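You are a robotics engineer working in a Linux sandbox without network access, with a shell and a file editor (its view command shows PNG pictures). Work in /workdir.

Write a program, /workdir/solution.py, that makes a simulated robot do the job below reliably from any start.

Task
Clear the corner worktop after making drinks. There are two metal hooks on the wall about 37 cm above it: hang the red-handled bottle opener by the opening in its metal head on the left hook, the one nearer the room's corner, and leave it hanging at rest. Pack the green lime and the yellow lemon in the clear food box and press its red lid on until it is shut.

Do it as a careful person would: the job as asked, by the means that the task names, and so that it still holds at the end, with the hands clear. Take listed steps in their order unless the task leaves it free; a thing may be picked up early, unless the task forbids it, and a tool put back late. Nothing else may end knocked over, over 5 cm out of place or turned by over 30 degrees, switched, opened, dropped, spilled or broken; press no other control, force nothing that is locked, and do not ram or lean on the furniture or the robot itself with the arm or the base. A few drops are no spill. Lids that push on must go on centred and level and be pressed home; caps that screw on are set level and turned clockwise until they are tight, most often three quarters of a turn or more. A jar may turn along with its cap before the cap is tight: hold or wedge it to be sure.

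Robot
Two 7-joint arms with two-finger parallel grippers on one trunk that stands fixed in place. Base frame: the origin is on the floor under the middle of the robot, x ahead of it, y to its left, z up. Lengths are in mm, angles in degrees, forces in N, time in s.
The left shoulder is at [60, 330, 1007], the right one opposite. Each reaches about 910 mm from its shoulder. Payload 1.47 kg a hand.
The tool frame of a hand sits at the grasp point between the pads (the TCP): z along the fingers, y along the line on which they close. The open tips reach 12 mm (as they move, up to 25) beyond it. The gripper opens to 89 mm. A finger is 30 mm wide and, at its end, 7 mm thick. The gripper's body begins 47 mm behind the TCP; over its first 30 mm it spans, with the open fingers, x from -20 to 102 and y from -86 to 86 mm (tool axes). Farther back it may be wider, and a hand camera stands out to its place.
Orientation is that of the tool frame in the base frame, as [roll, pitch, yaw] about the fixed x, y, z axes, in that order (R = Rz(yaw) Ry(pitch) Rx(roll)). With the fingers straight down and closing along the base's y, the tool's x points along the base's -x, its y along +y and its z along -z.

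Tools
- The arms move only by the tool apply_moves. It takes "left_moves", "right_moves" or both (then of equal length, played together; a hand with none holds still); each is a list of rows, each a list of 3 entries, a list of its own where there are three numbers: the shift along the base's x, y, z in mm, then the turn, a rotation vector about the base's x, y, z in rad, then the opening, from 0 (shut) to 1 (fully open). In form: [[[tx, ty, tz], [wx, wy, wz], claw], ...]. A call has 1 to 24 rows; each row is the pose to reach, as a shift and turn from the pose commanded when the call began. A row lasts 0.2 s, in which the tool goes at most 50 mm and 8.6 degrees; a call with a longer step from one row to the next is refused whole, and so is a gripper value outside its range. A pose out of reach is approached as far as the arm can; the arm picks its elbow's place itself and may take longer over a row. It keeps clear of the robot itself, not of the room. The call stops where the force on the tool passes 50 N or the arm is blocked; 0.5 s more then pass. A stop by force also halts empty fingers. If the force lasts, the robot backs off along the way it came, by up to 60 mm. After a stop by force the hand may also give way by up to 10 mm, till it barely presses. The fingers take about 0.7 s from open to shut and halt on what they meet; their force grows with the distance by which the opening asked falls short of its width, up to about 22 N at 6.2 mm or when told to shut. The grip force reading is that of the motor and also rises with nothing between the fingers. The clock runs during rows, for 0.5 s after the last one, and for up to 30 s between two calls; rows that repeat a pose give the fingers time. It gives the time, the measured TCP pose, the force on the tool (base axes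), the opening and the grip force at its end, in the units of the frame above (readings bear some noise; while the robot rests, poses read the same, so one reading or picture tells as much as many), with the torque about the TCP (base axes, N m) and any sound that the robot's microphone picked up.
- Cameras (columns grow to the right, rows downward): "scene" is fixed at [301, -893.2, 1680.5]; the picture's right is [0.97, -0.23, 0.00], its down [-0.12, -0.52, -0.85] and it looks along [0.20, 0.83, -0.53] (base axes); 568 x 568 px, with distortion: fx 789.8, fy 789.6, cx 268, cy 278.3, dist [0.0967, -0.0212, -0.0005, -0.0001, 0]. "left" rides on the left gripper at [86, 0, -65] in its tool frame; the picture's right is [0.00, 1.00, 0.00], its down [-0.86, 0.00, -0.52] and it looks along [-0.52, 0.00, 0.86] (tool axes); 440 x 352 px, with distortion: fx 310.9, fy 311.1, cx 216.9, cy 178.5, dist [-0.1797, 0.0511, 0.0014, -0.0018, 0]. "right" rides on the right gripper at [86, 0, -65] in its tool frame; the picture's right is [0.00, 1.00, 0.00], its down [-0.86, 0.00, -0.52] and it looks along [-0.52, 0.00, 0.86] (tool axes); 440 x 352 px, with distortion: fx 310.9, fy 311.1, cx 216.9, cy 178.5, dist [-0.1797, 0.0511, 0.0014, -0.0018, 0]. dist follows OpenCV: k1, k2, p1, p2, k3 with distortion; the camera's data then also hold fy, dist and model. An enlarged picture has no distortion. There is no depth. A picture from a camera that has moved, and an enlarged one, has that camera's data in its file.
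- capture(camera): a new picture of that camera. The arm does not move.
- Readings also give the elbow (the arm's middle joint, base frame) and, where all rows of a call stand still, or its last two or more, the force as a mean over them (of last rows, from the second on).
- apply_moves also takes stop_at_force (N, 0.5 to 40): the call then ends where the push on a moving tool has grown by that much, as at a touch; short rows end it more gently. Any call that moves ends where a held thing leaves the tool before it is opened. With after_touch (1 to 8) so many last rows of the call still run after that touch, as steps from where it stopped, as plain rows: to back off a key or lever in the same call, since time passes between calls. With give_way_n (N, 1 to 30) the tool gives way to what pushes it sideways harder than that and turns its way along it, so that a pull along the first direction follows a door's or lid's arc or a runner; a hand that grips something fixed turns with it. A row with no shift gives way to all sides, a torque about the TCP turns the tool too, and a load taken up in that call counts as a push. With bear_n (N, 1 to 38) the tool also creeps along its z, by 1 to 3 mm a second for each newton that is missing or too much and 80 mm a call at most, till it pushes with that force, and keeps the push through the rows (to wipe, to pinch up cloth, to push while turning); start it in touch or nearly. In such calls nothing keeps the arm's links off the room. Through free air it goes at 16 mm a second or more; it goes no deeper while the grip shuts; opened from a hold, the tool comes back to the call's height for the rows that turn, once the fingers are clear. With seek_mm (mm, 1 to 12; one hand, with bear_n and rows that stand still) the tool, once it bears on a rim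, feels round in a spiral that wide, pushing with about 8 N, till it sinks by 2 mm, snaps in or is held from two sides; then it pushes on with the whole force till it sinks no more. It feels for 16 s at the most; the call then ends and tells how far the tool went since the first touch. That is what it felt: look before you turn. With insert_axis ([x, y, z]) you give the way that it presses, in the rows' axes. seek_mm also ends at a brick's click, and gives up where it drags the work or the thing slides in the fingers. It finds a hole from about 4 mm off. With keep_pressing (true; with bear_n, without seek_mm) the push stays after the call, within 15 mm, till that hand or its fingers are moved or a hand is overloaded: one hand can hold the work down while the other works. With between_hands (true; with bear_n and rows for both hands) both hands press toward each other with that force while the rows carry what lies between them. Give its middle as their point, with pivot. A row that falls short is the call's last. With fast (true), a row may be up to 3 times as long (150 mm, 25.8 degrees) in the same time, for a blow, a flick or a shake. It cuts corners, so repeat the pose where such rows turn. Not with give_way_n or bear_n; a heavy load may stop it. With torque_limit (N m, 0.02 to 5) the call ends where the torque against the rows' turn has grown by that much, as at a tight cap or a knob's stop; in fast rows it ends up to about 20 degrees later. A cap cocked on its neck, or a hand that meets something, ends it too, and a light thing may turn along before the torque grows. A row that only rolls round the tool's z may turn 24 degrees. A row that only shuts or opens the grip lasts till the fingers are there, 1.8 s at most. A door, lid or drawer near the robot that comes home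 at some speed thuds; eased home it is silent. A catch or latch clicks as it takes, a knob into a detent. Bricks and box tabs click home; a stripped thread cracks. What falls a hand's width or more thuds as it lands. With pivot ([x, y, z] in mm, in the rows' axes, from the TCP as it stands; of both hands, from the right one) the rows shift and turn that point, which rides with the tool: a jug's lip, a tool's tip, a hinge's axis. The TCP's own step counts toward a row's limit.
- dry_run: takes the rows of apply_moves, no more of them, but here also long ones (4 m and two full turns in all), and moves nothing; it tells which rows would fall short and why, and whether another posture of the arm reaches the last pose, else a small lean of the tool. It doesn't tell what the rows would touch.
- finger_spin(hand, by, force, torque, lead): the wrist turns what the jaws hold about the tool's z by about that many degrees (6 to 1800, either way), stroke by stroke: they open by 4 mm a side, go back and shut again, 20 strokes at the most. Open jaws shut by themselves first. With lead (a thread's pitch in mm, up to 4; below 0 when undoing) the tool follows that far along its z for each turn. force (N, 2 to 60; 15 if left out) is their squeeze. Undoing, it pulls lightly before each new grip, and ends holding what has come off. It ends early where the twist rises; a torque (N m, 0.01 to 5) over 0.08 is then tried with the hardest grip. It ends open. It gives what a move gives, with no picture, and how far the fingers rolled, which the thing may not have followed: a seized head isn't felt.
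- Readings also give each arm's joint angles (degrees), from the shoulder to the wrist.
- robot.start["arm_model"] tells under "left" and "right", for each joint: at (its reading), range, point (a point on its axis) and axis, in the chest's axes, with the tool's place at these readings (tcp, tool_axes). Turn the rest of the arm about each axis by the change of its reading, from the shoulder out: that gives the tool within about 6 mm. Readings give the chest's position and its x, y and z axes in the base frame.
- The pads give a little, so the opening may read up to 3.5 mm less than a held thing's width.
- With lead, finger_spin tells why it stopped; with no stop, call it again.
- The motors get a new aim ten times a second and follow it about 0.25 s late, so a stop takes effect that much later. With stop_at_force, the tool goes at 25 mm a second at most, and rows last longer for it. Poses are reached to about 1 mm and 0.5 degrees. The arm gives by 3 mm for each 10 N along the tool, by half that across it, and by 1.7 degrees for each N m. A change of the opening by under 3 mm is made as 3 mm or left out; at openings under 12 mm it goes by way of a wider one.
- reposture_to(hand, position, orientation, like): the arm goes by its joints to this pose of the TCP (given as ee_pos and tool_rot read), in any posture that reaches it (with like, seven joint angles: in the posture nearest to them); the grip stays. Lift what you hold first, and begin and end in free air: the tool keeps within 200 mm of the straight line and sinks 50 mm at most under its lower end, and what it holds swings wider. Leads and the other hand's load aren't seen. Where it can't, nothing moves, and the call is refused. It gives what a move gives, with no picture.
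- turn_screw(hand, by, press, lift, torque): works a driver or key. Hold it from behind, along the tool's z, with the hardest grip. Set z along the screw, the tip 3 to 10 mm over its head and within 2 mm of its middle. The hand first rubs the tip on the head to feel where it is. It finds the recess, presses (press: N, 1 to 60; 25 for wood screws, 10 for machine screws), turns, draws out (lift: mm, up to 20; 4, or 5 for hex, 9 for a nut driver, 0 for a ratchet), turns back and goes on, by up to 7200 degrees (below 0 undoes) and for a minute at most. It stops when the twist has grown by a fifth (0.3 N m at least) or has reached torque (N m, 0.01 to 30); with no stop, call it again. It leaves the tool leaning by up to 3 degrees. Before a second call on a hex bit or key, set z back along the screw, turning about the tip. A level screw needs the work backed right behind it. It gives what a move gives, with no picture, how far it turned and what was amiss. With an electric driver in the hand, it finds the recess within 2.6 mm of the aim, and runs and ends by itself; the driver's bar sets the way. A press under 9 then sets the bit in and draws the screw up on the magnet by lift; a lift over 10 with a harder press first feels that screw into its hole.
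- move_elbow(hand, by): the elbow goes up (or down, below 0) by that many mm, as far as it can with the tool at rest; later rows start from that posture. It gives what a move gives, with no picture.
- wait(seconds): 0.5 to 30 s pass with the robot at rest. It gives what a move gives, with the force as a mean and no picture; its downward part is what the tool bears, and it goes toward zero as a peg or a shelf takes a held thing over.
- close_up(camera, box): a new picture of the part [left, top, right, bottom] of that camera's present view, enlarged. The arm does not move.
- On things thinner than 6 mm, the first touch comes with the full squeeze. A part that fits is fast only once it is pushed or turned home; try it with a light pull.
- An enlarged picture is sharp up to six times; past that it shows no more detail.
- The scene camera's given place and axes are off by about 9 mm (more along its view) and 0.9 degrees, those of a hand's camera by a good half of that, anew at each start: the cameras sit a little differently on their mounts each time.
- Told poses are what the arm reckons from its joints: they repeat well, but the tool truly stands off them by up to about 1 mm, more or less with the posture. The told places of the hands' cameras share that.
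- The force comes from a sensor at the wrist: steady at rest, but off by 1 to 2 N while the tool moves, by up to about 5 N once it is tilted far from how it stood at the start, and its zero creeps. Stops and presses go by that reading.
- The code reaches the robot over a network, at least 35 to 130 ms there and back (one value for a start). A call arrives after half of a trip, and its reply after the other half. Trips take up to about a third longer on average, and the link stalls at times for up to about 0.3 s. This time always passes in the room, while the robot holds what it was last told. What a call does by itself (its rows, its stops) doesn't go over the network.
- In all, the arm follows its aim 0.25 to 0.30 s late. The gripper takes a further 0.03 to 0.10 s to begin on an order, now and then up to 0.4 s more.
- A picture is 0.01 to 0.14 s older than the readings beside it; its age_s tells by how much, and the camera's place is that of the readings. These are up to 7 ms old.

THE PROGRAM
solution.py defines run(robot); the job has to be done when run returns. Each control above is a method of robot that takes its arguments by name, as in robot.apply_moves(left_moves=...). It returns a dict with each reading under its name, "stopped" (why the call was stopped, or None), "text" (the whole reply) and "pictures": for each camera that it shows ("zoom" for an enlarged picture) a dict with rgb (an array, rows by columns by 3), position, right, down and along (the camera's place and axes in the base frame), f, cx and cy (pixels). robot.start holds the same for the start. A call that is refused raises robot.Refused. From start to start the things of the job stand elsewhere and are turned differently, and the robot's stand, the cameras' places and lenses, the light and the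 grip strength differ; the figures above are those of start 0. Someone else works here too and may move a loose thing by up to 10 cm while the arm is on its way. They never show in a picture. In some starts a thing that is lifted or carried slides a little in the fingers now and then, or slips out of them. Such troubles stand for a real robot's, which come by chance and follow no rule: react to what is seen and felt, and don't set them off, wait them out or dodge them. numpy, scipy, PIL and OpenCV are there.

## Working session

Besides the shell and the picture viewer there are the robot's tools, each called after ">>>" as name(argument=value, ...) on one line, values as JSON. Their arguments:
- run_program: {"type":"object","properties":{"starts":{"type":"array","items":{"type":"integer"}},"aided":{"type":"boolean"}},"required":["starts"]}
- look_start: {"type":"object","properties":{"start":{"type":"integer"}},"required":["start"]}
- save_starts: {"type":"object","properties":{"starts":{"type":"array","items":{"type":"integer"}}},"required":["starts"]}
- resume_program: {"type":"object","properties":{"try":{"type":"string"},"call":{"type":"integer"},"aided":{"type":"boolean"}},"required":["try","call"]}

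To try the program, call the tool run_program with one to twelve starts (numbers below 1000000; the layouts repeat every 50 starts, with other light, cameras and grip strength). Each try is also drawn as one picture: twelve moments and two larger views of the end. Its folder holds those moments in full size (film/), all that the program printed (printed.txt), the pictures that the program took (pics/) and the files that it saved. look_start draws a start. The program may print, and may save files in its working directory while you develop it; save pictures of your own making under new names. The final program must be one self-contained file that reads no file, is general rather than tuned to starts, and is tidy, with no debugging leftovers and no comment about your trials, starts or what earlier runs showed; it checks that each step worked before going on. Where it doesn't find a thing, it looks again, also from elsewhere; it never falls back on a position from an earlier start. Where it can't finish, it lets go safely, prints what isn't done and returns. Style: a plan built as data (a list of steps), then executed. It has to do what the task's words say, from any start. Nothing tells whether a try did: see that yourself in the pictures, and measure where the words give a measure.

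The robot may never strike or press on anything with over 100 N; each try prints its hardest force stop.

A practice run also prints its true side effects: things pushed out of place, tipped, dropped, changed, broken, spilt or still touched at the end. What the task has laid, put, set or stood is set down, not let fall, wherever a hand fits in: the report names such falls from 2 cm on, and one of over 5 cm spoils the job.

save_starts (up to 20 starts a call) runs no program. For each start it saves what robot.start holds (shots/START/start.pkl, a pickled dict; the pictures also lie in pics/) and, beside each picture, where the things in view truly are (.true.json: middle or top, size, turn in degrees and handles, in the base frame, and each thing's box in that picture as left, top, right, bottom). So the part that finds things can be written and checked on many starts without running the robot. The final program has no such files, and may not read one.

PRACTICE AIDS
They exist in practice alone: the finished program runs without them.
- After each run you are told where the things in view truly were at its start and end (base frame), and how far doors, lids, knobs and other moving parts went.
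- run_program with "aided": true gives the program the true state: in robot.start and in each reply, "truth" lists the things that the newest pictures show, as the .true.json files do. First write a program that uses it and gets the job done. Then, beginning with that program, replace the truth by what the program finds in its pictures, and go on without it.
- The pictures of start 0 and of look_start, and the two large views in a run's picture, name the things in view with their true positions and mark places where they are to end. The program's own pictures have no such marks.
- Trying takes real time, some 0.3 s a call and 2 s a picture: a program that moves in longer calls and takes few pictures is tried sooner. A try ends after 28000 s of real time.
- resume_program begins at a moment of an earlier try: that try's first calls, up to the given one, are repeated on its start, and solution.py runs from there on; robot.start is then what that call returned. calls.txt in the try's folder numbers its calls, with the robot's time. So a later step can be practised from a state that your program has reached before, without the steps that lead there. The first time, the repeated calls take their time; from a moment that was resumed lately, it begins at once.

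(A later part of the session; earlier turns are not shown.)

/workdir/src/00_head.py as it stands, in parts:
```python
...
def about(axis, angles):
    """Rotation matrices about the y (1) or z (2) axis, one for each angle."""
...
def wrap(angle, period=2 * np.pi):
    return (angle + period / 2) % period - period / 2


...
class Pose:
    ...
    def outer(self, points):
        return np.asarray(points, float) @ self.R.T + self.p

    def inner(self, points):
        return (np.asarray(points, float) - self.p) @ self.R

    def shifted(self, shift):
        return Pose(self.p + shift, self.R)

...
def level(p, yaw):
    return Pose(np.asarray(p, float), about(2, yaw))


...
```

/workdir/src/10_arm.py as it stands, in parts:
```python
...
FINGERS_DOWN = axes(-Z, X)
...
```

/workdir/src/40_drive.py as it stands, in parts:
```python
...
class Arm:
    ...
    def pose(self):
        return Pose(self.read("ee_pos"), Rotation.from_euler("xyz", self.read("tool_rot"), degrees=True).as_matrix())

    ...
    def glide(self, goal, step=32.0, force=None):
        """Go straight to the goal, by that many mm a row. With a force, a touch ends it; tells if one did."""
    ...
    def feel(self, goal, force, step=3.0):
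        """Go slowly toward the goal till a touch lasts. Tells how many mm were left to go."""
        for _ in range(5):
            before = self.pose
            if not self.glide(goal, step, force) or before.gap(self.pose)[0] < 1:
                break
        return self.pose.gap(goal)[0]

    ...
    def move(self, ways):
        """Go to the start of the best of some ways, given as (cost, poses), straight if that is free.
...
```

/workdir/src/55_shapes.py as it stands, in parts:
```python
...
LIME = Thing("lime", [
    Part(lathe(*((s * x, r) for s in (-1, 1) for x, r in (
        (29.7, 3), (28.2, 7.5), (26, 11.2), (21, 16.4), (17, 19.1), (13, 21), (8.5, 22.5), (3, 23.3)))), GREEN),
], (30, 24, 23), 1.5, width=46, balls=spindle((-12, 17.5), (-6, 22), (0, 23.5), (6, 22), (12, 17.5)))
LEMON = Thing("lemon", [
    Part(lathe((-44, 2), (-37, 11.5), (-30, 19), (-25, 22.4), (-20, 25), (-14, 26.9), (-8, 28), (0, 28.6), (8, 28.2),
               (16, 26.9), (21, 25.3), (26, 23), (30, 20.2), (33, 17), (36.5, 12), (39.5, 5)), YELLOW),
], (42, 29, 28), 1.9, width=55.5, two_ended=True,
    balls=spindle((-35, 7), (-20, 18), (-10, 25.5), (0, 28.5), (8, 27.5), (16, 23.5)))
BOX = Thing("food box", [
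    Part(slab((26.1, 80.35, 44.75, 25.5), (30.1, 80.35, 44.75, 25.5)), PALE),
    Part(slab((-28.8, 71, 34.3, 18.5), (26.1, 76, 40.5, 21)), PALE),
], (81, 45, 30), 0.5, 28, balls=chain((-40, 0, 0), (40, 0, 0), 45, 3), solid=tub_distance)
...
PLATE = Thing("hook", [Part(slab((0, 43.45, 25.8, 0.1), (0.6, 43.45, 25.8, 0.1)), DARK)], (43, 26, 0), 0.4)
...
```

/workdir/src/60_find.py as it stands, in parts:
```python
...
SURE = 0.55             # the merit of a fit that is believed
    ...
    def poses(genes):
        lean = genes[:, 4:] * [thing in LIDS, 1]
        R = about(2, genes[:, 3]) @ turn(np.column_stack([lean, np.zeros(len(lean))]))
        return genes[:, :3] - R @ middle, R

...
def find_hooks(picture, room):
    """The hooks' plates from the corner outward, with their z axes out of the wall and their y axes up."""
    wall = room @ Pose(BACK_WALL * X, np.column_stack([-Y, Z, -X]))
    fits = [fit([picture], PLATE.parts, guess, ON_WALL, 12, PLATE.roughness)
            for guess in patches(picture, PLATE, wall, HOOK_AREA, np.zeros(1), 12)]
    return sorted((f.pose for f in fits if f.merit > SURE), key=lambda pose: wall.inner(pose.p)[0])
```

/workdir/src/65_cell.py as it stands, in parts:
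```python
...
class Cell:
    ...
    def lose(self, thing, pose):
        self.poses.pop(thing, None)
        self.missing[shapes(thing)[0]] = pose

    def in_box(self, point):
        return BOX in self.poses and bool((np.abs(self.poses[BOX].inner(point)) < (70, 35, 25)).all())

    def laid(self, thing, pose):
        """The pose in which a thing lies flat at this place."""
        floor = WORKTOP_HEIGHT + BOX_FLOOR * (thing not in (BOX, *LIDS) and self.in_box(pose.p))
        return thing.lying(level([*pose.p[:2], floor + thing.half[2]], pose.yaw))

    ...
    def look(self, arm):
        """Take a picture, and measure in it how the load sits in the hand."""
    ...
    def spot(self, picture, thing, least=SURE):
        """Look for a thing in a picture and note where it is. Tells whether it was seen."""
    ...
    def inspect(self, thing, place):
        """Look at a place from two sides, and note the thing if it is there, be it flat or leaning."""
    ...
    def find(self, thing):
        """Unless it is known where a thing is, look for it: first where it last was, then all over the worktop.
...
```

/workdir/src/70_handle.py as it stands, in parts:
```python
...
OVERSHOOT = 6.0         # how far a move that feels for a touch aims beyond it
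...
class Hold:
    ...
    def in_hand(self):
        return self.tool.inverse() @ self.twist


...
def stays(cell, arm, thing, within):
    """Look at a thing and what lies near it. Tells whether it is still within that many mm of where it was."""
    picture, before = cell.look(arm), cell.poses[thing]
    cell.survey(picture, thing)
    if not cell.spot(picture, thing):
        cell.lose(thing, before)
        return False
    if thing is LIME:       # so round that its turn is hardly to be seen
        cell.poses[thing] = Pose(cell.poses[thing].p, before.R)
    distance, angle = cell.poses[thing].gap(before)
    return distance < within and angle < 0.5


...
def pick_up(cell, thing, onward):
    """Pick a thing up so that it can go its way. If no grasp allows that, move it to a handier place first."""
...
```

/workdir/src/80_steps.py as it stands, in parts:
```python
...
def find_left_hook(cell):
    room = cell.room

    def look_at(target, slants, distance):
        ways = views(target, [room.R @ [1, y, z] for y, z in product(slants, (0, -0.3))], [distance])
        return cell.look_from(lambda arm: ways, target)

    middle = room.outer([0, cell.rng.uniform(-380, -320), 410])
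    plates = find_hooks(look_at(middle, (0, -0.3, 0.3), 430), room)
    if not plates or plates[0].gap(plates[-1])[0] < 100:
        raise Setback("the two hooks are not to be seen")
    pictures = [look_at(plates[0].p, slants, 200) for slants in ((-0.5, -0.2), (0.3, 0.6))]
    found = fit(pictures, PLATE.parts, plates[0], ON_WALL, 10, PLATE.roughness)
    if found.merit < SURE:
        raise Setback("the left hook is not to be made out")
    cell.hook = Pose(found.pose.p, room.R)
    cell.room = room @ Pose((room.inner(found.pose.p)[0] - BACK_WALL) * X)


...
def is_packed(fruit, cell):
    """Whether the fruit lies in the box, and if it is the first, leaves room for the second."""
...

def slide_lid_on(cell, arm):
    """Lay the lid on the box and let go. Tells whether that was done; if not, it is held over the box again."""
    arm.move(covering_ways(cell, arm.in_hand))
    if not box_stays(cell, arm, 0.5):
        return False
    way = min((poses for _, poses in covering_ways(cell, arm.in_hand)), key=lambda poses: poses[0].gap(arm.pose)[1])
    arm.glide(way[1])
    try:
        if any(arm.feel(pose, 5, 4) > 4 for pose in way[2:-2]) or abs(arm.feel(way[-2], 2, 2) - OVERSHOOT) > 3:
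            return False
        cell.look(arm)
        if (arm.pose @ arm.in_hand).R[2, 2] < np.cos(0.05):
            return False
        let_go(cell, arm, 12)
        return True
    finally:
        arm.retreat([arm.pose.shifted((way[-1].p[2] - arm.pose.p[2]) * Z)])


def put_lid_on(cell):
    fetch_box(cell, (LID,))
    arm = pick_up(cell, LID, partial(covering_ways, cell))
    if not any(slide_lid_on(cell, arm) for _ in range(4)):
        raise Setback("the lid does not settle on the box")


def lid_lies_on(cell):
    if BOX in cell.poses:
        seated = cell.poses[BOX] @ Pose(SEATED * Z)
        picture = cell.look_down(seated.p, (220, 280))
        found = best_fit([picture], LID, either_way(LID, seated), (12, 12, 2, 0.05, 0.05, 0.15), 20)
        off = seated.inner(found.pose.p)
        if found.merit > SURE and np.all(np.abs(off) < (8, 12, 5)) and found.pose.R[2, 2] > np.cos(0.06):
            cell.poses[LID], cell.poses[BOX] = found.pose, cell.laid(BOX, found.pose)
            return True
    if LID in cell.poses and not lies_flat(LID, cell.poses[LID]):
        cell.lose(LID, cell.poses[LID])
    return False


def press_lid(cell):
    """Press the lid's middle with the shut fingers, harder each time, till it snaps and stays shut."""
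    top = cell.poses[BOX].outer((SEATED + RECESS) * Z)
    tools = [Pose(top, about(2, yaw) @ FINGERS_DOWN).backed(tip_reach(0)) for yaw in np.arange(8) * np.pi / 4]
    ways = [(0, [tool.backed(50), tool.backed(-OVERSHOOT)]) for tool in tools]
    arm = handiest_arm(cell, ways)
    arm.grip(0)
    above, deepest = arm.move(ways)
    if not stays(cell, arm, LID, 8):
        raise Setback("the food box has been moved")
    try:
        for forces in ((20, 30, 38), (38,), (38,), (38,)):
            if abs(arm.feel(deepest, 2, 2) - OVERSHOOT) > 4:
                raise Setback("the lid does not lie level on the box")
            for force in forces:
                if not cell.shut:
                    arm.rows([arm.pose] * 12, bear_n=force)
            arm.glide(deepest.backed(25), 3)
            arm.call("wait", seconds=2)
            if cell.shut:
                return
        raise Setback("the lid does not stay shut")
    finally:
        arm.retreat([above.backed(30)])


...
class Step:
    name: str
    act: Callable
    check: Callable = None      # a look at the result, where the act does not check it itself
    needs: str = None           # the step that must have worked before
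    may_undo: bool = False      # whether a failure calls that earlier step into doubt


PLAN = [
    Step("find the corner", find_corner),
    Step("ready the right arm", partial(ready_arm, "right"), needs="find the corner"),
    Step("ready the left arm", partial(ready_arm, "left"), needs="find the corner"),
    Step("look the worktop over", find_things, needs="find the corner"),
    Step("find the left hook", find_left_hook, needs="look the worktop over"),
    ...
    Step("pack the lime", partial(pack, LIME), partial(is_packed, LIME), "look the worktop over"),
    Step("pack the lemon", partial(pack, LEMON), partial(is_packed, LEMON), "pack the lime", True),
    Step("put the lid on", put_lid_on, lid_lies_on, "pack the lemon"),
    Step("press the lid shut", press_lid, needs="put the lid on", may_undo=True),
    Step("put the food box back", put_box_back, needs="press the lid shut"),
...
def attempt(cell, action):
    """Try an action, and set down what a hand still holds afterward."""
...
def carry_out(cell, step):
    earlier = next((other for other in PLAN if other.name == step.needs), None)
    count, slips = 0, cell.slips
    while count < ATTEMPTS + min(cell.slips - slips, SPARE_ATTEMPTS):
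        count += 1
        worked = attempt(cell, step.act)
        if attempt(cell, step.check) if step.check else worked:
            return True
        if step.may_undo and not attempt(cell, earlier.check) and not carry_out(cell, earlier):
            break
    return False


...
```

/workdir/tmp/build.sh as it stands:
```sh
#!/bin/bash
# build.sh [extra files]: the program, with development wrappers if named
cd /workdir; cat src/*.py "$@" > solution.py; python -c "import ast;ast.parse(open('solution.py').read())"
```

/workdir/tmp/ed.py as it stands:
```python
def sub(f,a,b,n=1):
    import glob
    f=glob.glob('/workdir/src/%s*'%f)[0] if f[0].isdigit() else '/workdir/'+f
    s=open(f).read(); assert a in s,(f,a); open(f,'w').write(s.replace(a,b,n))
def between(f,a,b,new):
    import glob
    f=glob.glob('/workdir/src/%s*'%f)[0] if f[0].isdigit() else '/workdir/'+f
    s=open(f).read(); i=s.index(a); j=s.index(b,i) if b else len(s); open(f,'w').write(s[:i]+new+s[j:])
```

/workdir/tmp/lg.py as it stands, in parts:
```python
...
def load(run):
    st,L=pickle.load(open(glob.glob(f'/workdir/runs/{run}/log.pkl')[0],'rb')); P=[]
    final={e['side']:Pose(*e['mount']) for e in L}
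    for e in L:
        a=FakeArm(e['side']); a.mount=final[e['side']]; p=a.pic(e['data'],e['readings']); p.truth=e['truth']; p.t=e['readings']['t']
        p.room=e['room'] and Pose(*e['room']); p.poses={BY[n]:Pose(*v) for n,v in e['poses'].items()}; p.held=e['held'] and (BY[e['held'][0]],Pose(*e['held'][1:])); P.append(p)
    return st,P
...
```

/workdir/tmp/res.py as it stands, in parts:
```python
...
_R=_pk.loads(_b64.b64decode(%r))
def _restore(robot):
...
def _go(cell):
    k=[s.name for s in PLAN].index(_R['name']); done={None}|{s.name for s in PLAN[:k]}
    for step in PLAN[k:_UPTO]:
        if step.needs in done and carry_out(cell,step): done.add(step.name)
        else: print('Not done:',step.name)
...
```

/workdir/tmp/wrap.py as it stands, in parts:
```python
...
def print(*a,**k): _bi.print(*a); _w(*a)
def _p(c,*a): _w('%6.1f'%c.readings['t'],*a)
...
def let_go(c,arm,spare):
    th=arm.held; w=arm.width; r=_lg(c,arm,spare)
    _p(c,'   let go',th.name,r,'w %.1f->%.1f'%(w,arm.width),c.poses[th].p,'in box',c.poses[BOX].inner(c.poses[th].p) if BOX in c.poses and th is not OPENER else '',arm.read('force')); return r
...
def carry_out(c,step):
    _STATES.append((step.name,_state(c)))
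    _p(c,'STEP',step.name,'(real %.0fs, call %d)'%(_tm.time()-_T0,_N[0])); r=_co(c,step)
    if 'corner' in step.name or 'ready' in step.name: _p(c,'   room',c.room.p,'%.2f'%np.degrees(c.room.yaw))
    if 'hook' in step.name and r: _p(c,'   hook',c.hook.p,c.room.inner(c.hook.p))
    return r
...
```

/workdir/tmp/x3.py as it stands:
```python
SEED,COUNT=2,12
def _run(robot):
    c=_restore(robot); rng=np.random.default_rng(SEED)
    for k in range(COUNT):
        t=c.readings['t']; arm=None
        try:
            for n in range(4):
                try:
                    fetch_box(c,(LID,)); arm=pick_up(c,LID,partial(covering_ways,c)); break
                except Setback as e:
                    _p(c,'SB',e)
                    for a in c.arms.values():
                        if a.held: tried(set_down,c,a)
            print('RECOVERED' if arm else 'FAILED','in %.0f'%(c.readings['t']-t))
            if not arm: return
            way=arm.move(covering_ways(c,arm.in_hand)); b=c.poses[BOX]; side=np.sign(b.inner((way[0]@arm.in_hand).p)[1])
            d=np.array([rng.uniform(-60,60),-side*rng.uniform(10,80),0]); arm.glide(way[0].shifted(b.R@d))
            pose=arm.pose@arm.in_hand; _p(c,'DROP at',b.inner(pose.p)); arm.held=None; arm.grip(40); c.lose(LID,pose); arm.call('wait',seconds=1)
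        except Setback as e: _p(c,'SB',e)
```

```bash
cd /workdir/tmp; W=140 ./d 049_start133 "STEP find the left" | head -60 | grep -v "seen [01]"; export OMP_NUM_THREADS=1; python lg.py 049_start133 4,5,6,7 4 1 0.8 0
```

```text
  35.6 STEP find the left hook (real 40s, call 21)
Setback: the two hooks are not to be seen.
  64.1 hook [870.6 158.3 1223.1] [-5. -298.4 423.1]
  64.1 STEP hang the bottle opener (real 72s, call 39)
  64.1 grasp bottle opener ('left', [0.09, 0.19, -0.98], 'k0', 'o44') 0.7s
  90.2 ! apply_moves stopped in row 4 (left hand): the held thing left the tool; the commanded pose is now the measured one None
Setback: the bottle opener slipped out of the hand.
 106.4 #13 inspect bottle opener 0.91 (array([776.2, 358.1, 809.2]), 'tilt 3', 'err [-0.8 -0.9 -1.8] 1°')
 106.4 grasp bottle opener ('left', [0.07, 0.2, -0.98], 'k0', 'o44') 0.3s
 132.5 ! apply_moves stopped in row 5 (left hand): the held thing left the tool; the commanded pose is now the measured one thud
Setback: the bottle opener slipped out of the hand.
 165.6 #19 inspect bottle opener 0.93 (array([746.1, 157. , 809.6]), 'tilt 3', 'err [1.1 -2. -2.4] -0°')
 165.6 grasp bottle opener ('left', [0.13, -0.16, -0.98], 'k40', 'o76') 1.7s
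 191.9 ! apply_moves stopped in row 4 (left hand): the held thing left the tool; the commanded pose is now the measured one None
Setback: the bottle opener slipped out of the hand.
 210.9 #25 inspect bottle opener 0.89 (array([751.8, 148.4, 809.7]), 'tilt 3', 'err [0.8 -0.6 -2.3] -0°')
 210.9 grasp bottle opener ('left', [0.12, -0.13, -0.98], 'k0', 'o44') 0.6s
 243.8 #28 in hand 0.67 [12.8 0.7 21.7] [146.6 1.5 0.3] w 22.1 err [-0.7 1.1 -4.9] -1°
 263.1 feel left 5.2 [-0.7 -0.5 5.1] [818.7 153.6 1095.8] [0. 0.3 0.8]
 264.5 let go bottle opener True w 22.1->46.4 [841. 159.9 1105.8] in box [0. 0.2 0. ]
 276.9 STEP pack the lime (real 316s, call 165)
 276.9 grasp lime ('left', [0.07, 0.25, -0.97], 'k0', 'o68') 1.3s
 303.9 #34 in hand 0.81 [0.9 -0.5 14.7] [-0.2 174.6 -22.4] w 43.9 err [1.1 -0.6 -0.1] -10°
 305.9 #35 in hand 0.85 [0.3 -0.7 15.1] [-1.7 173. -22.2] w 43.9 err [0.1 -0.9 0.6] -11°
 315.6 let go lime True w 43.6->49.6 [557.8 115.7 830. ] in box [32.9 -3.4 -0.2] [0.2 -0.1 0.4]
 326.4 STEP pack the lemon (real 374s, call 191)
 326.4 grasp lemon ('left', [0.5, -0.03, -0.87], 'k0', 'o78') 0.3s
 353.2 #39 in hand 0.75 [0.8 -0.5 13.5] [3.5 -153.6 -0.9] w 53.2 err [1.4 -0.6 -0.6] -3°
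 355.4 #40 in hand 0.58 [0.2 -0.9 12.5] [2. -157.6 -0.7] w 52.4 err [0.9 0.3 -1.5] -5°
 365.1 let go lemon True w 52.4->58.3 [559.2 59.2 842. ] in box [-24. -1.1 12.2] [0.2 -0.4 0.2]
 375.7 STEP put the lid on (real 437s, call 217)
 375.7 grasp lid ('left', [0.06, -0.0, -1.0], 'k0', 'o40') 0.1s
 395.8 feel left 5.1 [-0.7 -0.5 5. ] [519.3 -171.4 842.9] [0.4 0.3 0.3]
 403.0 #44 in hand 0.90 [-10.9 -42.5 30.2] [179.7 -0.3 0.5] w 12.0 err [-0.7 -0.5 0.3] -0°
```

View /workdir/tmp/m1.png

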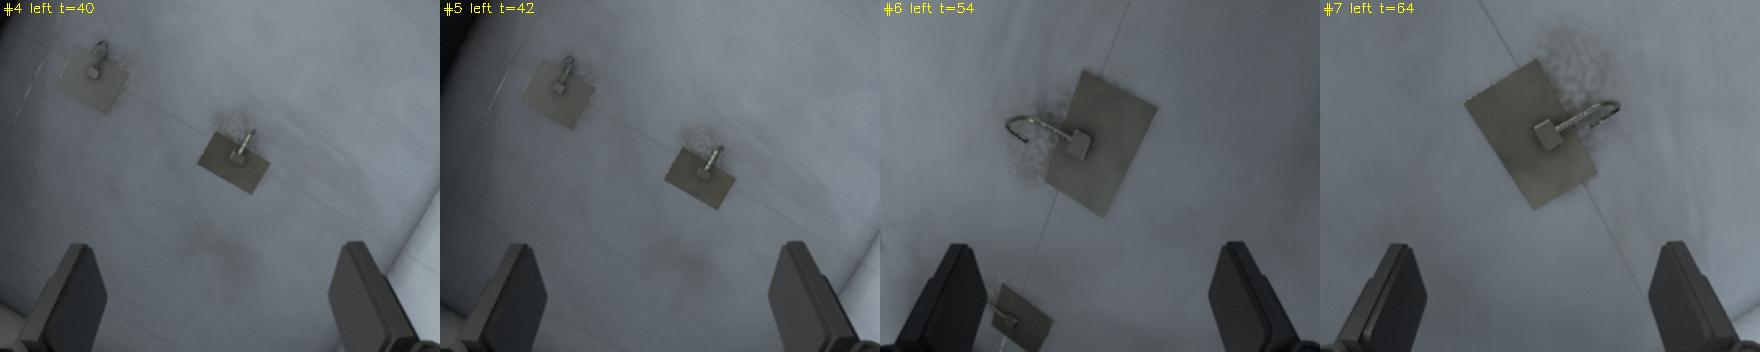

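```bash
cd /workdir/tmp; W=140 ./d 049_start126 "STEP pack the lemon" | tail -n +8 | head -50
```

```text
 251.4 #27 in hand 0.80 [-1.5 1. 16.6] [173.4 -6. -43.6] w 53.2 err [1.6 1.3 -1.2] 11°
 251.4 #27 food box seen 1.00/0.69 [371.9 105.9 829.4] moved 1 err [-0.1 -0.1 -0.6] -0°
 251.4 #27 lime seen 0.83/1.00 [363.1 138.6 826.8] moved 0 err [-2.9 -1.4 -0.2] -4°
 260.9 let go lemon True w 52.8->58.8 [377.5 83.4 841.1] in box [-23.2 0.7 11.7] [0.3 0.5 0.4]
 266.6 #28 food box seen 1.00/1.00 [370.2 104. 829.7] moved 0 err [0.2 -1. -0.3] 0°
 266.6 #28 lemon seen 0.77/1.00 [368.5 89.5 832. ] moved 11 err [-5.5 4.5 -4. ] -13°
 266.6 STEP put the lid on (real 322s, call 150)
 266.6 grasp lid ('left', [0.06, 0.0, -1.0], 'k0', 'o40') 1.3s
 284.2 #29 lid seen 0.85/0.94 [460.3 -79.4 813.5] moved 1 err [1.3 0.6 0.5] 0°
 288.5 #30 lid seen 0.97/0.90 [460.4 -79.5 813.2] moved 0 err [1.4 0.5 0.2] 0°
 295.8 feel left 4.8 [-0.6 0.5 4.7] [470.5 -118.5 842.1] [-0.5 -0.1 0.1]
 302.9 #31 in hand 0.88 [-10.9 -42.5 29.9] [179.9 -0.1 -0.2] w 12.0 err [0.2 0.9 -1.3] -0°
 302.9 #31 food box seen 0.73/0.66 [370.8 105.8 829.5] moved 2 err [0.8 0.8 -0.5] 0°
 313.0 feel left 9.3 [-0.3 -0.4 9.3] [330. 83.1 893.6] [-0.7 0.1 0.6]
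 316.8 #32 in hand 0.90 [-11. -42.7 29.2] [-178.6 0.1 -0.1] w 12.0 err [0.1 0.3 -1. ] -0°
 316.8 #32 food box seen 0.72/0.68 [369.2 104.6 829.4] moved 2 err [1.2 0.6 -0.6] -1°
 327.1 feel left 3.8 [0.8 0.3 3.8] [329.8 83.3 896.9] [-0.6 -0.6 -0.3]
 328.2 feel left 11.7 [0.7 0.3 11.7] [329.7 83.3 896.3] [-0.6 -0.3 -0.4]
 331.2 #33 in hand 0.89 [-11.1 -42.5 29.9] [179.6 -0.2 1.9] w 12.0 err [0.2 0.2 -0.7] 0°
 331.2 #33 food box seen 0.71/0.67 [367.6 104.6 829.6] moved 2 err [1.6 0.6 -0.4] 0°
 341.3 feel left 8.1 [-0.2 -0.2 8.1] [326.5 83.1 892.6] [-0.2 0. 0. ]
 341.3 #34 in hand 0.95 [-11.1 -42.6 29.5] [-179. 0. -1.6] w 12.0 err [0.2 -0.2 -2.1] 1°
 343.3 let go lid True w 12.0->24.0 [365.2 103.8 862.9] in box [-0.1 2.5 33.3] [-0.2 0. 0. ]
 369.2 #38 inspect lid 0.95 (array([365. , 103.7, 863.6]), 'tilt 3', 'err [-0. -0.3 -0.4] 0°')
 369.2 grasp lid ('left', [-0.02, -0.05, -1.0], 'k0', 'o40') 1.4s
 381.7 #39 lid seen 1.00/0.94 [365.8 103.6 864.4] moved 1 err [0.8 -0.4 0.4] 0°
 385.7 #40 lid seen 0.98/0.90 [365.9 103.7 863.3] moved 1 err [0.9 -0.3 -0.7] 0°
 402.9 travel left True shunned 0 7s [17. -13. 12. 130. 3. 62. 132.]
 402.9 #41 in hand 0.96 [-12.9 41.9 31.6] [-175.2 -0.5 -3.8] w 12.0 err [-0.8 1.6 -0. ] 0°
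 402.9 #41 food box seen 0.80/0.71 [362.8 104.4 829.4] moved 5 err [0.8 1.4 -0.6] 0°
 402.9 #41 lime seen 0.98/1.00 [355.1 145.3 826.9] moved 6 err [-0.9 0.3 -0.1] 1°
 413.7 feel left 8.8 [-0. -0.1 8.8] [314.7 103.5 891.7] [-0.4 -0.1 0.2]
 413.7 #42 in hand 0.95 [-12.8 41.9 31.7] [-175.4 -0.4 -3.9] w 12.0 err [-0.4 1.6 0.1] -0°
 415.7 let go lid True w 12.0->24.0 [360.6 103.6 863.1] in box [-0.2 2.3 33.8] [-0.4 -0.2 -0.4]
 420.1 STEP press the lid shut (real 518s, call 241)
 424.2 #44 lid seen 0.99/0.77 [360.7 103.2 860.4] moved 1 err [-0.3 0.2 -0.6] -0°
 432.8 feel left 6.1 [0.4 -0.4 6.1] [360.6 103.6 889.3] [-0.3 -0.2 0.3]
 435.8 ! apply_moves None snap
 443.8 STEP put the food box back (real 545s, call 252)
 443.8 STEP withdraw the hands (real 545s, call 252)
END real 556s
```

```bash
cd /workdir/tmp; export OMP_NUM_THREADS=1; cat > ev6.py <<'EOF'
from lg import *
for r in sorted(glob.glob('/workdir/runs/03[3-8]_*')+glob.glob('/workdir/runs/04[89]_*')+glob.glob('/workdir/runs/05*')):
    try: st,L=pickle.load(open(r+'/log.pkl','rb'))
    except Exception: continue
    k=[i for i,e in enumerate(L) if e['held'] and e['held'][0]=='lemon']
    if not k or k[-1]+1>=len(L): continue
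    e=L[k[-1]]; R=e['held'][2]; t=L[k[-1]+1]['truth']
    if 'lemon' not in t or 'food box' not in t: continue
    b=level(t['food box']['centre'],np.radians(t['food box']['yaw'])); l=b.inner(t['lemon']['centre']); m=b.inner(t['lime']['centre']) if 'lime' in t else [0]*3
    print('%3.0f'%np.degrees(np.arcsin(R[2,0])),'z %.0f'%l[2],'ang %.0f'%abs(np.degrees(wrap(np.radians(t['lemon']['yaw'])-b.yaw,np.pi))),'x %.0f gap %.0f'%(abs(l[0]),abs(l[0]-m[0])),r.split('/')[-1])
EOF
python ev6.py | sort -n | awk '{printf "%s | ", $0; if (NR%2==0) print ""}'
```

```text
-30 z 5 ang 51 x 28 gap 61 034_start5 | -29 z 4 ang 43 x 31 gap 63 033_start5 | 
-29 z 6 ang 37 x 20 gap 55 049_start126 | -16 z 4 ang 53 x 34 gap 65 048_start12 | 
-15 z 5 ang 56 x 23 gap 57 048_start17 | -10 z 3 ang 56 x 16 gap 61 049_start131 | 
 -9 z 4 ang 49 x 26 gap 58 048_start21 |  -8 z 3 ang 50 x 23 gap 58 049_start132 | 
 -8 z 3 ang 51 x 23 gap 56 038_start30 |  -8 z 3 ang 56 x 21 gap 55 048_start20 | 
 -7 z 2 ang 48 x 25 gap 59 048_start15 |  -6 z 2 ang 49 x 24 gap 57 038_start49 | 
 -6 z 3 ang 51 x 25 gap 56 038_start35 |  -6 z 3 ang 52 x 22 gap 56 048_start6 | 
 -6 z 3 ang 54 x 30 gap 63 034_start14 |  -6 z 4 ang 50 x 23 gap 57 049_start141 | 
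 -5 z 3 ang 54 x 23 gap 55 048_start4 |  -5 z 4 ang 51 x 27 gap 59 048_start2 | 
 -4 z 3 ang 43 x 28 gap 60 038_start25 |  -4 z 3 ang 55 x 22 gap 57 034_start3 | 
 -3 z 5 ang 60 x 24 gap 56 038_start48 |  -2 z 3 ang 43 x 29 gap 62 048_start19 | 
 -2 z 4 ang 48 x 9 gap 55 034_start16 |  -2 z 4 ang 49 x 19 gap 55 033_start13 | 
 -1 z 3 ang 53 x 29 gap 62 037_start3 |  -0 z 3 ang 54 x 25 gap 57 037_start30 | 
  1 z 2 ang 50 x 23 gap 57 034_start39 |   2 z 2 ang 54 x 29 gap 58 038_start47 | 
  2 z 4 ang 47 x 26 gap 58 037_start36 |   2 z 4 ang 47 x 26 gap 60 037_start29 | 
  3 z 2 ang 47 x 27 gap 68 038_start43 |   3 z 4 ang 50 x 24 gap 60 037_start16 | 
  3 z 4 ang 51 x 23 gap 58 038_start24 |   5 z 3 ang 47 x 26 gap 58 034_start36 | 
  5 z 4 ang 50 x 23 gap 56 048_start8 |   7 z 2 ang 51 x 27 gap 56 049_start138 | 
  7 z 3 ang 48 x 23 gap 53 049_start134 |   7 z 3 ang 49 x 26 gap 59 049_start137 | 
  7 z 4 ang 48 x 21 gap 54 049_start128 |  13 z 3 ang 38 x 28 gap 59 049_start140 | 
 15 z 4 ang 47 x 24 gap 57 037_start23 |  15 z 4 ang 51 x 31 gap 64 033_start7 | 
 22 z 3 ang 40 x 22 gap 56 048_start11 |  23 z 4 ang 45 x 23 gap 58 049_start127 | 
 25 z 6 ang 56 x 28 gap 60 049_start122 |  26 z 4 ang 49 x 27 gap 65 049_start133 | 
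 29 z 6 ang 52 x 28 gap 61 048_start9 | 
```

```bash
cd /workdir/tmp; export OMP_NUM_THREADS=1; cat > e27.py <<'EOF'
from ed import *
sub('80','''    middle = room.outer([0, cell.rng.uniform(-380, -320), 410])
    plates = find_hooks(look_at(middle, (0, -0.3, 0.3), 430), room)
''','''    # The plates mirror the room, so that from some sides they look like the wall: each attempt takes another side.
    slant = (0, 0.35, -0.3)[cell.tries[PLATE] % 3] + cell.rng.uniform(-0.1, 0.1)
    cell.tries[PLATE] += 1
    plates = find_hooks(look_at(room.outer([0, cell.rng.uniform(-420, -340), 410]), (slant, slant / 2), 430), room)
''')
sub('80','''def slide_lid_on(cell, arm):
    """Lay the lid on the box and let go. Tells whether that was done; if not, it is held over the box again."""
''','''def slide_lid_on(cell, arm, slack):
    """Lay the lid on the box, where the lemon may keep it up by slack mm, and let go.

    Tells whether that was done; if not, the lid is held over the box again.
    """
''')
sub('80','''        if any(arm.feel(pose, 5, 4) > 4 for pose in way[2:-2]) or abs(arm.feel(way[-2], 2, 2) - OVERSHOOT) > 3:
            return False
        cell.look(arm)
        if (arm.pose @ arm.in_hand).R[2, 2] < np.cos(0.05):
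''','''        if any(arm.feel(pose, 5, 4) > 4 for pose in way[2:-2]) or not -3 < arm.feel(way[-2], 2, 2) - OVERSHOOT < slack:
            return False
        cell.look(arm)
        if (arm.pose @ arm.in_hand).R[2, 2] < np.cos(slack / 60):
''')
sub('80','if not any(slide_lid_on(cell, arm) for _ in range(4)):','if not any(slide_lid_on(cell, arm, slack) for slack in (3, 4, 5, 6)):')
sub('80','def lid_lies_on(cell):\n','def lid_lies_on(cell, slack=6.0):\n')
sub('80','''        if found.merit > SURE and np.all(np.abs(off) < (8, 12, 5)) and found.pose.R[2, 2] > np.cos(0.06):
''','''        centred = np.all(np.abs(off) < (8, 12, 6))
        if found.merit > SURE and centred and off[2] < slack and found.pose.R[2, 2] > np.cos(slack / 60):
''')
sub('80','if abs(arm.feel(deepest, 2, 2) - OVERSHOOT) > 4:','if not -4 < arm.feel(deepest, 2, 2) - OVERSHOOT < 7:')
sub('80','''    may_undo: bool = False      # whether a failure calls that earlier step into doubt
''','''    recheck: Callable = None    # after a failure, a look at whether that earlier step has to be done again
''')
sub('80','"pack the lime", True),','"pack the lime", partial(is_packed, LIME)),')
sub('80','needs="put the lid on", may_undo=True),','needs="put the lid on", recheck=partial(lid_lies_on, slack=2.5)),')
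sub('80','if step.may_undo and not attempt(cell, earlier.check) and not carry_out(cell, earlier):','if step.recheck and not attempt(cell, step.recheck) and not carry_out(cell, earlier):')
EOF
python e27.py; cat > x5.py <<'EOF'
def _run(robot):
    c=_restore(robot)
    arm=pick_up(c,LEMON,partial(packing_ways,c,LEMON))
    b=c.poses[BOX]; x=-np.sign(b.inner(c.poses[LIME].p)[0])*XPOS
    ways=[]
    for yaw in (ANG,ANG+180,-ANG,180-ANG):
        R=about(2,np.radians(yaw))@FINGERS_DOWN; t=b@Pose(np.array([x,0,5.])-R@arm.in_hand.p,R); ways.append((0,[t.shifted(100*Z),t]))
    w=arm.move(ways); arm.feel(w[1],2); let_go(c,arm,10); arm.glide(w[0])
    c.poses[LEMON]=c.laid(LEMON,c.poses[LEMON])
    print('PACKED',is_packed(LEMON,c)); _p(c,_TRUE['lemon']['centre'])
    c.inspect(LEMON,c.poses[LEMON].p)
    _R['name']='put the lid on'; _go(c)
EOF
(echo "ANG,XPOS=80,25"; cat x5.py) > x3.py; python res.py 049_start137 "pack the lemon" tmp/x3.py
```

```text
pack the lemon call 92
```

>>> resume_program(try="049_start137", call=92, aided=true)

```text
start 137: the program ran to its end; ended at 302 s after 77 calls; force stops 0; side effects: none; picture: runs/050_start137/film.png
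truly, at the start (base frame, mm): bottle opener middle [708.0, 241.0, 812.0], turned 88.0 degrees; lime middle [558.0, 355.0, 823.0], turned 96.0 degrees; food box middle [513.0, 202.0, 830.0], turned -139.0 degrees; lemon middle [710.0, 50.0, 828.0], turned 0.0 degrees; light switch middle [455.0, 490.0, 1236.0], turned to 6.0 degrees (shut -6.0, open 6.0); lid middle [509.0, -80.0, 813.0], turned 0.0 degrees
truly, at the end (base frame, mm): bottle opener middle [850.0, 208.0, 1109.0], turned 168.0 degrees; food box middle [508.0, 215.0, 830.0], turned -147.0 degrees; lemon middle [483.0, 200.0, 835.0], turned -16.0 degrees; light switch middle [455.0, 490.0, 1236.0], turned to 6.0 degrees (shut -6.0, open 6.0)
truly, parts that move: light switch turns from -6 (shut) to 6 (open) degrees: 6 at the start, 6 to 6 on the way, 6 at the end
PACKED True
END real 322s
```

```bash
cd /workdir/tmp; cut -c1-140 ../runs/050_start137/dev.txt | head -50
```

```text
 161.3 grasp lemon ('left', [0.2, -0.07, -0.98], 'k0', 'o78') 0.5s
 169.4 #0 lemon seen 0.71/1.00 [711.8 50. 827.9] moved 2 err [1.8 0. -0.1] -1°
 173.6 #1 lemon seen 0.79/1.00 [712.4 50.3 827.7] moved 1 err [2.4 0.3 -0.3] -2°
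 192.2 feel left 33.9 [0.4 0. 33.9] [496.4 186. 882.5] [0.1 0.2 0.5]
 194.3 let go lemon True w 54.0->64.1 [495.5 186.6 868.6] in box [-24.7 -0.1 38.9] [-0.2 0.1 0.4]
 202.9 #2 food box seen 0.96/1.00 [513.8 202.6 829.3] moved 0 err [-0.2 -0.4 -0.7] -0°
 202.9 #2 lemon seen 0.56/1.00 [509.4 168.9 832. ] moved 23 err [15.4 -19.1 -38. ] 21°
PACKED True
 202.9 [494.0, 188.0, 870.0]
 207.2 #4 inspect lemon 0.80 (array([495.9, 185.9, 868.2]), 'tilt 3', 'err [1.9 -2.1 -1.8] -2°')
 207.2 STEP put the lid on (real 201s, call 117)
 207.2 grasp lid ('left', [0.06, -0.0, -1.0], 'k0', 'o40') 0.2s
 215.7 #5 lid seen 0.86/0.95 [509.9 -80.5 814.1] moved 2 err [0.9 -0.5 1.1] -0°
 219.8 #6 lid seen 0.94/0.92 [509.8 -80.1 813.8] moved 0 err [0.8 -0.1 0.8] -0°
 226.9 feel left 5.1 [0.2 -0.5 5.1] [520.6 -120.1 843.1] [-0.3 -0.1 0.9]
 235.6 #7 in hand 0.96 [-12.6 -42.7 29.6] [-179.9 -0.2 -0.1] w 12.1 err [0.2 0.6 0.3] -0°
 235.6 #7 food box seen 0.92/0.69 [515. 202.8 829.6] moved 1 err [1. -0.2 -0.4] -0°
 239.2 feel left 2.6 [-0.3 0.7 -2.5] [518.7 179.5 902.5] [0. 0.2 -0.3]
 246.8 feel left 6.5 [1.2 -1.8 6.2] [477.5 227. 899. ] [-0.4 0. 0.7]
 249.7 #8 in hand 0.97 [-12.6 -42.6 29.7] [179.9 0.3 0.2] w 12.1 err [-0.3 0.3 -0.3] -0°
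 249.7 #8 food box seen 1.00/0.81 [509.5 212.5 829.7] moved 11 err [0.5 -0.5 -0.3] 0°
 249.7 #8 lime seen 0.83/1.00 [537.3 230.6 827. ] moved 2 err [-0.7 -0.4 -0. ] -14°
 251.5 #9 in hand 0.95 [-12.6 -42.6 29.7] [180. 0.2 0.3] w 12.1 err [0.2 0.3 -0.6] -0°
 251.5 #9 food box seen 1.00/0.69 [509.5 212.7 829.6] moved 0 err [0.5 -0.3 -0.4] 0°
 251.5 #9 lime seen 0.82/1.00 [537.1 230.9 827. ] moved 0 err [-0.9 -0.1 -0. ] -16°
 262.5 feel left 6.3 [-0. -0.4 6.3] [475. 243.7 890.6] [-0.1 -0.4 0.5]
 262.5 #10 in hand 0.98 [-12.6 -42.6 29.7] [179.8 0.2 0.3] w 12.1 err [-0.8 0.4 -0.2] 0°
 264.4 let go lid True w 12.1->23.9 [508.2 214.4 860.8] in box [-0.2 2.1 31.2] [-0.1 -0.3 0.1]
 271.2 STEP press the lid shut (real 285s, call 155)
 275.7 #12 lid seen 1.00/0.92 [508.4 214.6 860.7] moved 1 err [-0.6 0.6 -0.3] 0°
 284.2 feel left 6.5 [0.2 -0.4 6.5] [508.7 214. 889.7] [0. -0.1 0.4]
 287.2 bear 20 [510.7 213.5 889. ] [-5.3 1.8 19.3]
 290.2 ! apply_moves None snap
 290.2 bear 30 [511.9 213.2 888. ] [-8.9 2.8 29.6]
 298.4 STEP put the food box back (real 318s, call 167)
 298.4 STEP withdraw the hands (real 318s, call 167)
END real 322s
```

```bash
cd /workdir/tmp; export OMP_NUM_THREADS=1; cat > e28.py <<'EOF'
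from ed import *
sub('80','''        if not cell.spot(picture, thing):
            cell.lose(thing, cell.poses.get(thing) or cell.missing[thing])
            cell.find(thing)
    if not cell.in_box(cell.poses[fruit].p):
        return False
''','''        if not cell.spot(picture, thing, 0.7):
            cell.lose(thing, cell.poses.get(thing) or cell.missing[thing])
            cell.find(thing)
    if not cell.in_box(cell.poses[fruit].p) or cell.poses[fruit].p[2] > cell.poses[BOX].p[2] + 10:
        return False
''')
EOF
python e28.py; cat > x5.py <<'EOF'
def _run(robot):
    c=_restore(robot); step=next(s for s in PLAN if s.name=='pack the lemon')
    for ANG,XPOS in CASES:
        try:
            arm=pick_up(c,LEMON,partial(packing_ways,c,LEMON))
            b=c.poses[BOX]; x=-np.sign(b.inner(c.poses[LIME].p)[0])*XPOS
            ways=[]
            for yaw in (ANG,ANG+180,-ANG,180-ANG):
                R=about(2,np.radians(yaw))@FINGERS_DOWN; t=b@Pose(np.array([x,0,5.])-R@arm.in_hand.p,R); ways.append((0,[t.shifted(100*Z),t]))
            w=arm.move(ways); arm.feel(w[1],2); let_go(c,arm,10); arm.glide(w[0])
            c.poses[LEMON]=c.laid(LEMON,c.poses[LEMON])
            ok=is_packed(LEMON,c); print('PACKED',ok,_TRUE['lemon']['centre'])
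            if not ok: print('REPACKED',carry_out(c,step),_TRUE['lemon']['centre'])
        except Setback as e: print('SB',e)
    _R['name']='put the lid on'; _go(c)
EOF
(echo "CASES=[(80,25),(66,25),(20,5)]"; cat x5.py) > x3.py; python res.py 049_start137 "pack the lemon" tmp/x3.py; grep -h -B1 "STEP pack the lemon\|STEP put the lid" ../runs/04[89]*/dev.txt ../runs/038*/dev.txt | grep -o "l[a-z]* seen [01.]*" | sort | awk '{printf "%s%s ", ($1!=p?"\n"$1" ":""), $3; p=$1}'
```

```text
pack the lemon call 92

lemon 0. 0. 0. 0. 0. 0. 0. 0. 0. 0. 0. 0. 0. 0. 0. 0. 0. 0. 0. 0. 0. 0. 0. 0. 0. 0. 0. 0. 0. 0. 0. 0. 
lime 0. 0. 0. 0. 0. 0. 0. 0. 0. 0. 0. 0. 0. 0. 0. 0. 0. 0. 0. 0. 0. 0. 0. 0. 0. 0. 0. 0. 0. 1.00 1.00 1.00 
```

>>> resume_program(try="049_start137", call=92, aided=true)

```text
start 137: the program ran to its end; ended at 400 s after 135 calls; force stops 0; side effects: none; picture: runs/051_start137/film.png
truly, at the start (base frame, mm): bottle opener middle [708.0, 241.0, 812.0], turned 88.0 degrees; lime middle [558.0, 355.0, 823.0], turned 96.0 degrees; food box middle [513.0, 202.0, 830.0], turned -139.0 degrees; lemon middle [710.0, 50.0, 828.0], turned 0.0 degrees; light switch middle [455.0, 490.0, 1236.0], turned to 6.0 degrees (shut -6.0, open 6.0); lid middle [509.0, -80.0, 813.0], turned 0.0 degrees
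truly, at the end (base frame, mm): bottle opener middle [850.0, 208.0, 1109.0], turned 168.0 degrees; food box middle [510.0, 205.0, 830.0], turned -141.0 degrees; lemon middle [491.0, 192.0, 832.0], turned -93.0 degrees; light switch middle [455.0, 490.0, 1236.0], turned to 6.0 degrees (shut -6.0, open 6.0)
truly, parts that move: light switch turns from -6 (shut) to 6 (open) degrees: 6 at the start, 6 to 6 on the way, 6 at the end
PACKED False [494.0, 187.0, 870.0]
REPACKED True [491.0, 192.0, 832.0]
SB the fingers do not get round the lemon
SB the fingers do not get round the lemon
Setback: the lid slipped out of the hand.
END real 257s
```

```bash
cd /workdir/tmp; cut -c1-140 ../runs/051_start137/dev.txt | head -42;  grep -h -B1 "STEP pack the lemon\|STEP put the lid" ../runs/04[89]*/dev.txt ../runs/038*/dev.txt | grep -o "l[a-z]* seen [0-9.]*" | sort | awk '{printf "%s%s ", ($1!=p?"\n"$1" ":""), $3; p=$1}'
```

```text
 161.3 grasp lemon ('left', [0.2, -0.07, -0.98], 'k0', 'o78') 0.6s
 169.8 #0 lemon seen 0.82/1.00 [713. 50.3 827.9] moved 1 err [3. 0.3 -0.1] -1°
 174.3 #1 lemon seen 0.77/1.00 [711.9 50.2 827.7] moved 1 err [1.9 0.2 -0.3] -2°
 192.5 feel left 34.1 [0.5 -0. 34.1] [495.3 186.8 882.4] [0.1 0.1 0.5]
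 193.9 let go lemon True w 54.0->64.1 [495.7 186.5 868.8] in box [-24.6 -0.4 39.1] [0. 0.2 0.3]
 202.6 #2 food box seen 0.95/1.00 [514.3 202.7 830.1] moved 0 err [0.3 -0.3 0.1] -0°
 210.2 #5 inspect lemon 0.94 (array([496.4, 185.6, 867.4]), 'tilt 5', 'err [2.4 -1.4 -2.6] -2°')
PACKED False [494.0, 187.0, 870.0]
 210.2 STEP pack the lemon (real 52s, call 119)
 210.2 grasp lemon ('left', [-0.05, -0.07, -1.0], 'k0', 'o78') 0.4s
 215.8 #6 lemon seen 0.68/1.00 [496.7 185.1 867. ] moved 1 err [2.7 -1.9 -3. ] -0°
 219.9 #7 lemon seen 0.99/1.00 [496.2 185.8 867.8] moved 1 err [2.2 -1.2 -2.2] -2°
 230.9 #8 in hand 0.88 [-1.7 0.3 15.9] [2.4 177.1 0.2] w 54.0 err [1.7 -4.4 -4.2] -1°
 230.9 #8 food box seen 1.00/0.60 [514.2 201.4 829.2] moved 1 err [0.2 -1.6 -0.8] -0°
 230.9 #8 lime seen 0.98/0.66 [536.9 223.5 827. ] moved 1 err [-2.1 0.5 0. ] -8°
 232.7 #9 in hand 0.97 [-2.9 -0. 17.6] [0.7 176.2 0.2] w 54.0 err [0.5 -5.2 -5.4] -3°
 232.7 #9 food box seen 0.94/0.80 [513.5 202.8 829.4] moved 2 err [-0.5 -0.2 -0.6] -0°
 232.7 #9 lime seen 0.86/1.00 [536.3 224.7 826.9] moved 0 err [-2.7 1.7 -0.1] -3°
 242.3 let go lemon True w 54.0->59.9 [494.1 186.6 841.2] in box [-25.2 0.3 11.8] [0.2 -0.1 0.3]
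 247.8 #10 food box seen 1.00/1.00 [510.1 205.3 829.9] moved 4 err [0.1 0.3 -0.1] 0°
 247.8 #10 food box seen 1.00/1.00 [510.1 205.3 829.9] moved 0 err [0.1 0.3 -0.1] 0°
 247.8 #10 lemon seen 0.92/1.00 [491.7 189.3 831.9] moved 4 err [0.7 -2.7 -0.1] -5°
REPACKED True [491.0, 192.0, 832.0]
 247.8 grasp lemon ('left', [0.0, 0.0, -1.0], 'k0', 'o78') 0.3s
 259.5 #11 lemon seen 0.97/1.00 [492.6 189.4 831.7] moved 1 err [1.6 -2.6 -0.3] -7°
 263.7 #12 lemon seen 0.93/1.00 [492.3 189.1 831.4] moved 1 err [1.3 -2.9 -0.6] -7°
 268.8 feel left 32.5 [0.4 0.1 32.4] [492.7 189.2 877.3] [-0.5 0.2 1.2]
SB the fingers do not get round the lemon
 270.9 grasp lemon ('left', [-0.25, 0.05, -0.97], 'k0', 'o78') 0.7s
 274.1 #13 lemon seen 0.86/1.00 [492.1 190.3 831.7] moved 1 err [1.1 -1.7 -0.3] -7°
 278.3 #14 lemon seen 0.80/1.00 [492.4 189.1 831.5] moved 1 err [1.4 -2.9 -0.5] -6°
 283.0 feel left 43.7 [11.2 -1.7 42.2] [507. 186.8 886.7] [0. 0.1 2.3]
SB the fingers do not get round the lemon
 285.0 STEP put the lid on (real 133s, call 164)
 285.0 grasp lid ('left', [0.06, -0.0, -1.0], 'k0', 'o40') 0.1s
 291.3 #15 lid seen 0.85/0.95 [509.8 -79.8 814.1] moved 1 err [0.8 0.2 1.1] -0°
 295.4 #16 lid seen 0.94/0.92 [509.5 -80.2 813.9] moved 0 err [0.5 -0.2 0.9] -0°
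 302.6 feel left 5.2 [-0.7 -0.1 5.2] [519.3 -119.8 843.2] [-0.3 0. 0.2]
 305.7 ! apply_moves stopped in row 4 (left hand): the held thing left the tool; the commanded pose is now the measured one None
Setback: the lid slipped out of the hand.
 316.8 #18 lid seen 0.99/1.00 [514.9 -43.7 814.3] err [-0.1 0.3 1.3] -0°
 316.8 grasp lid ('left', [0.06, 0.0, -1.0], 'k0', 'o40') 0.1s

lemon 0.60 0.62 0.65 0.67 0.70 0.70 0.74 0.75 0.76 0.77 0.78 0.78 0.78 0.78 0.82 0.82 0.83 0.83 0.83 0.84 0.84 0.86 0.87 0.87 0.87 0.88 0.88 0.90 0.91 0.98 0.98 0.99 
lime 0.80 0.86 0.87 0.88 0.88 0.88 0.90 0.90 0.91 0.92 0.94 0.96 0.96 0.97 0.97 0.97 0.97 0.98 0.98 0.98 0.98 0.98 0.98 0.99 0.99 0.99 0.99 0.99 0.99 1.00 1.00 1.00 
```

```bash
cd /workdir; tmp/build.sh tmp/wrap.py; cp -r src old/src_h
```

```text
(no output)
```

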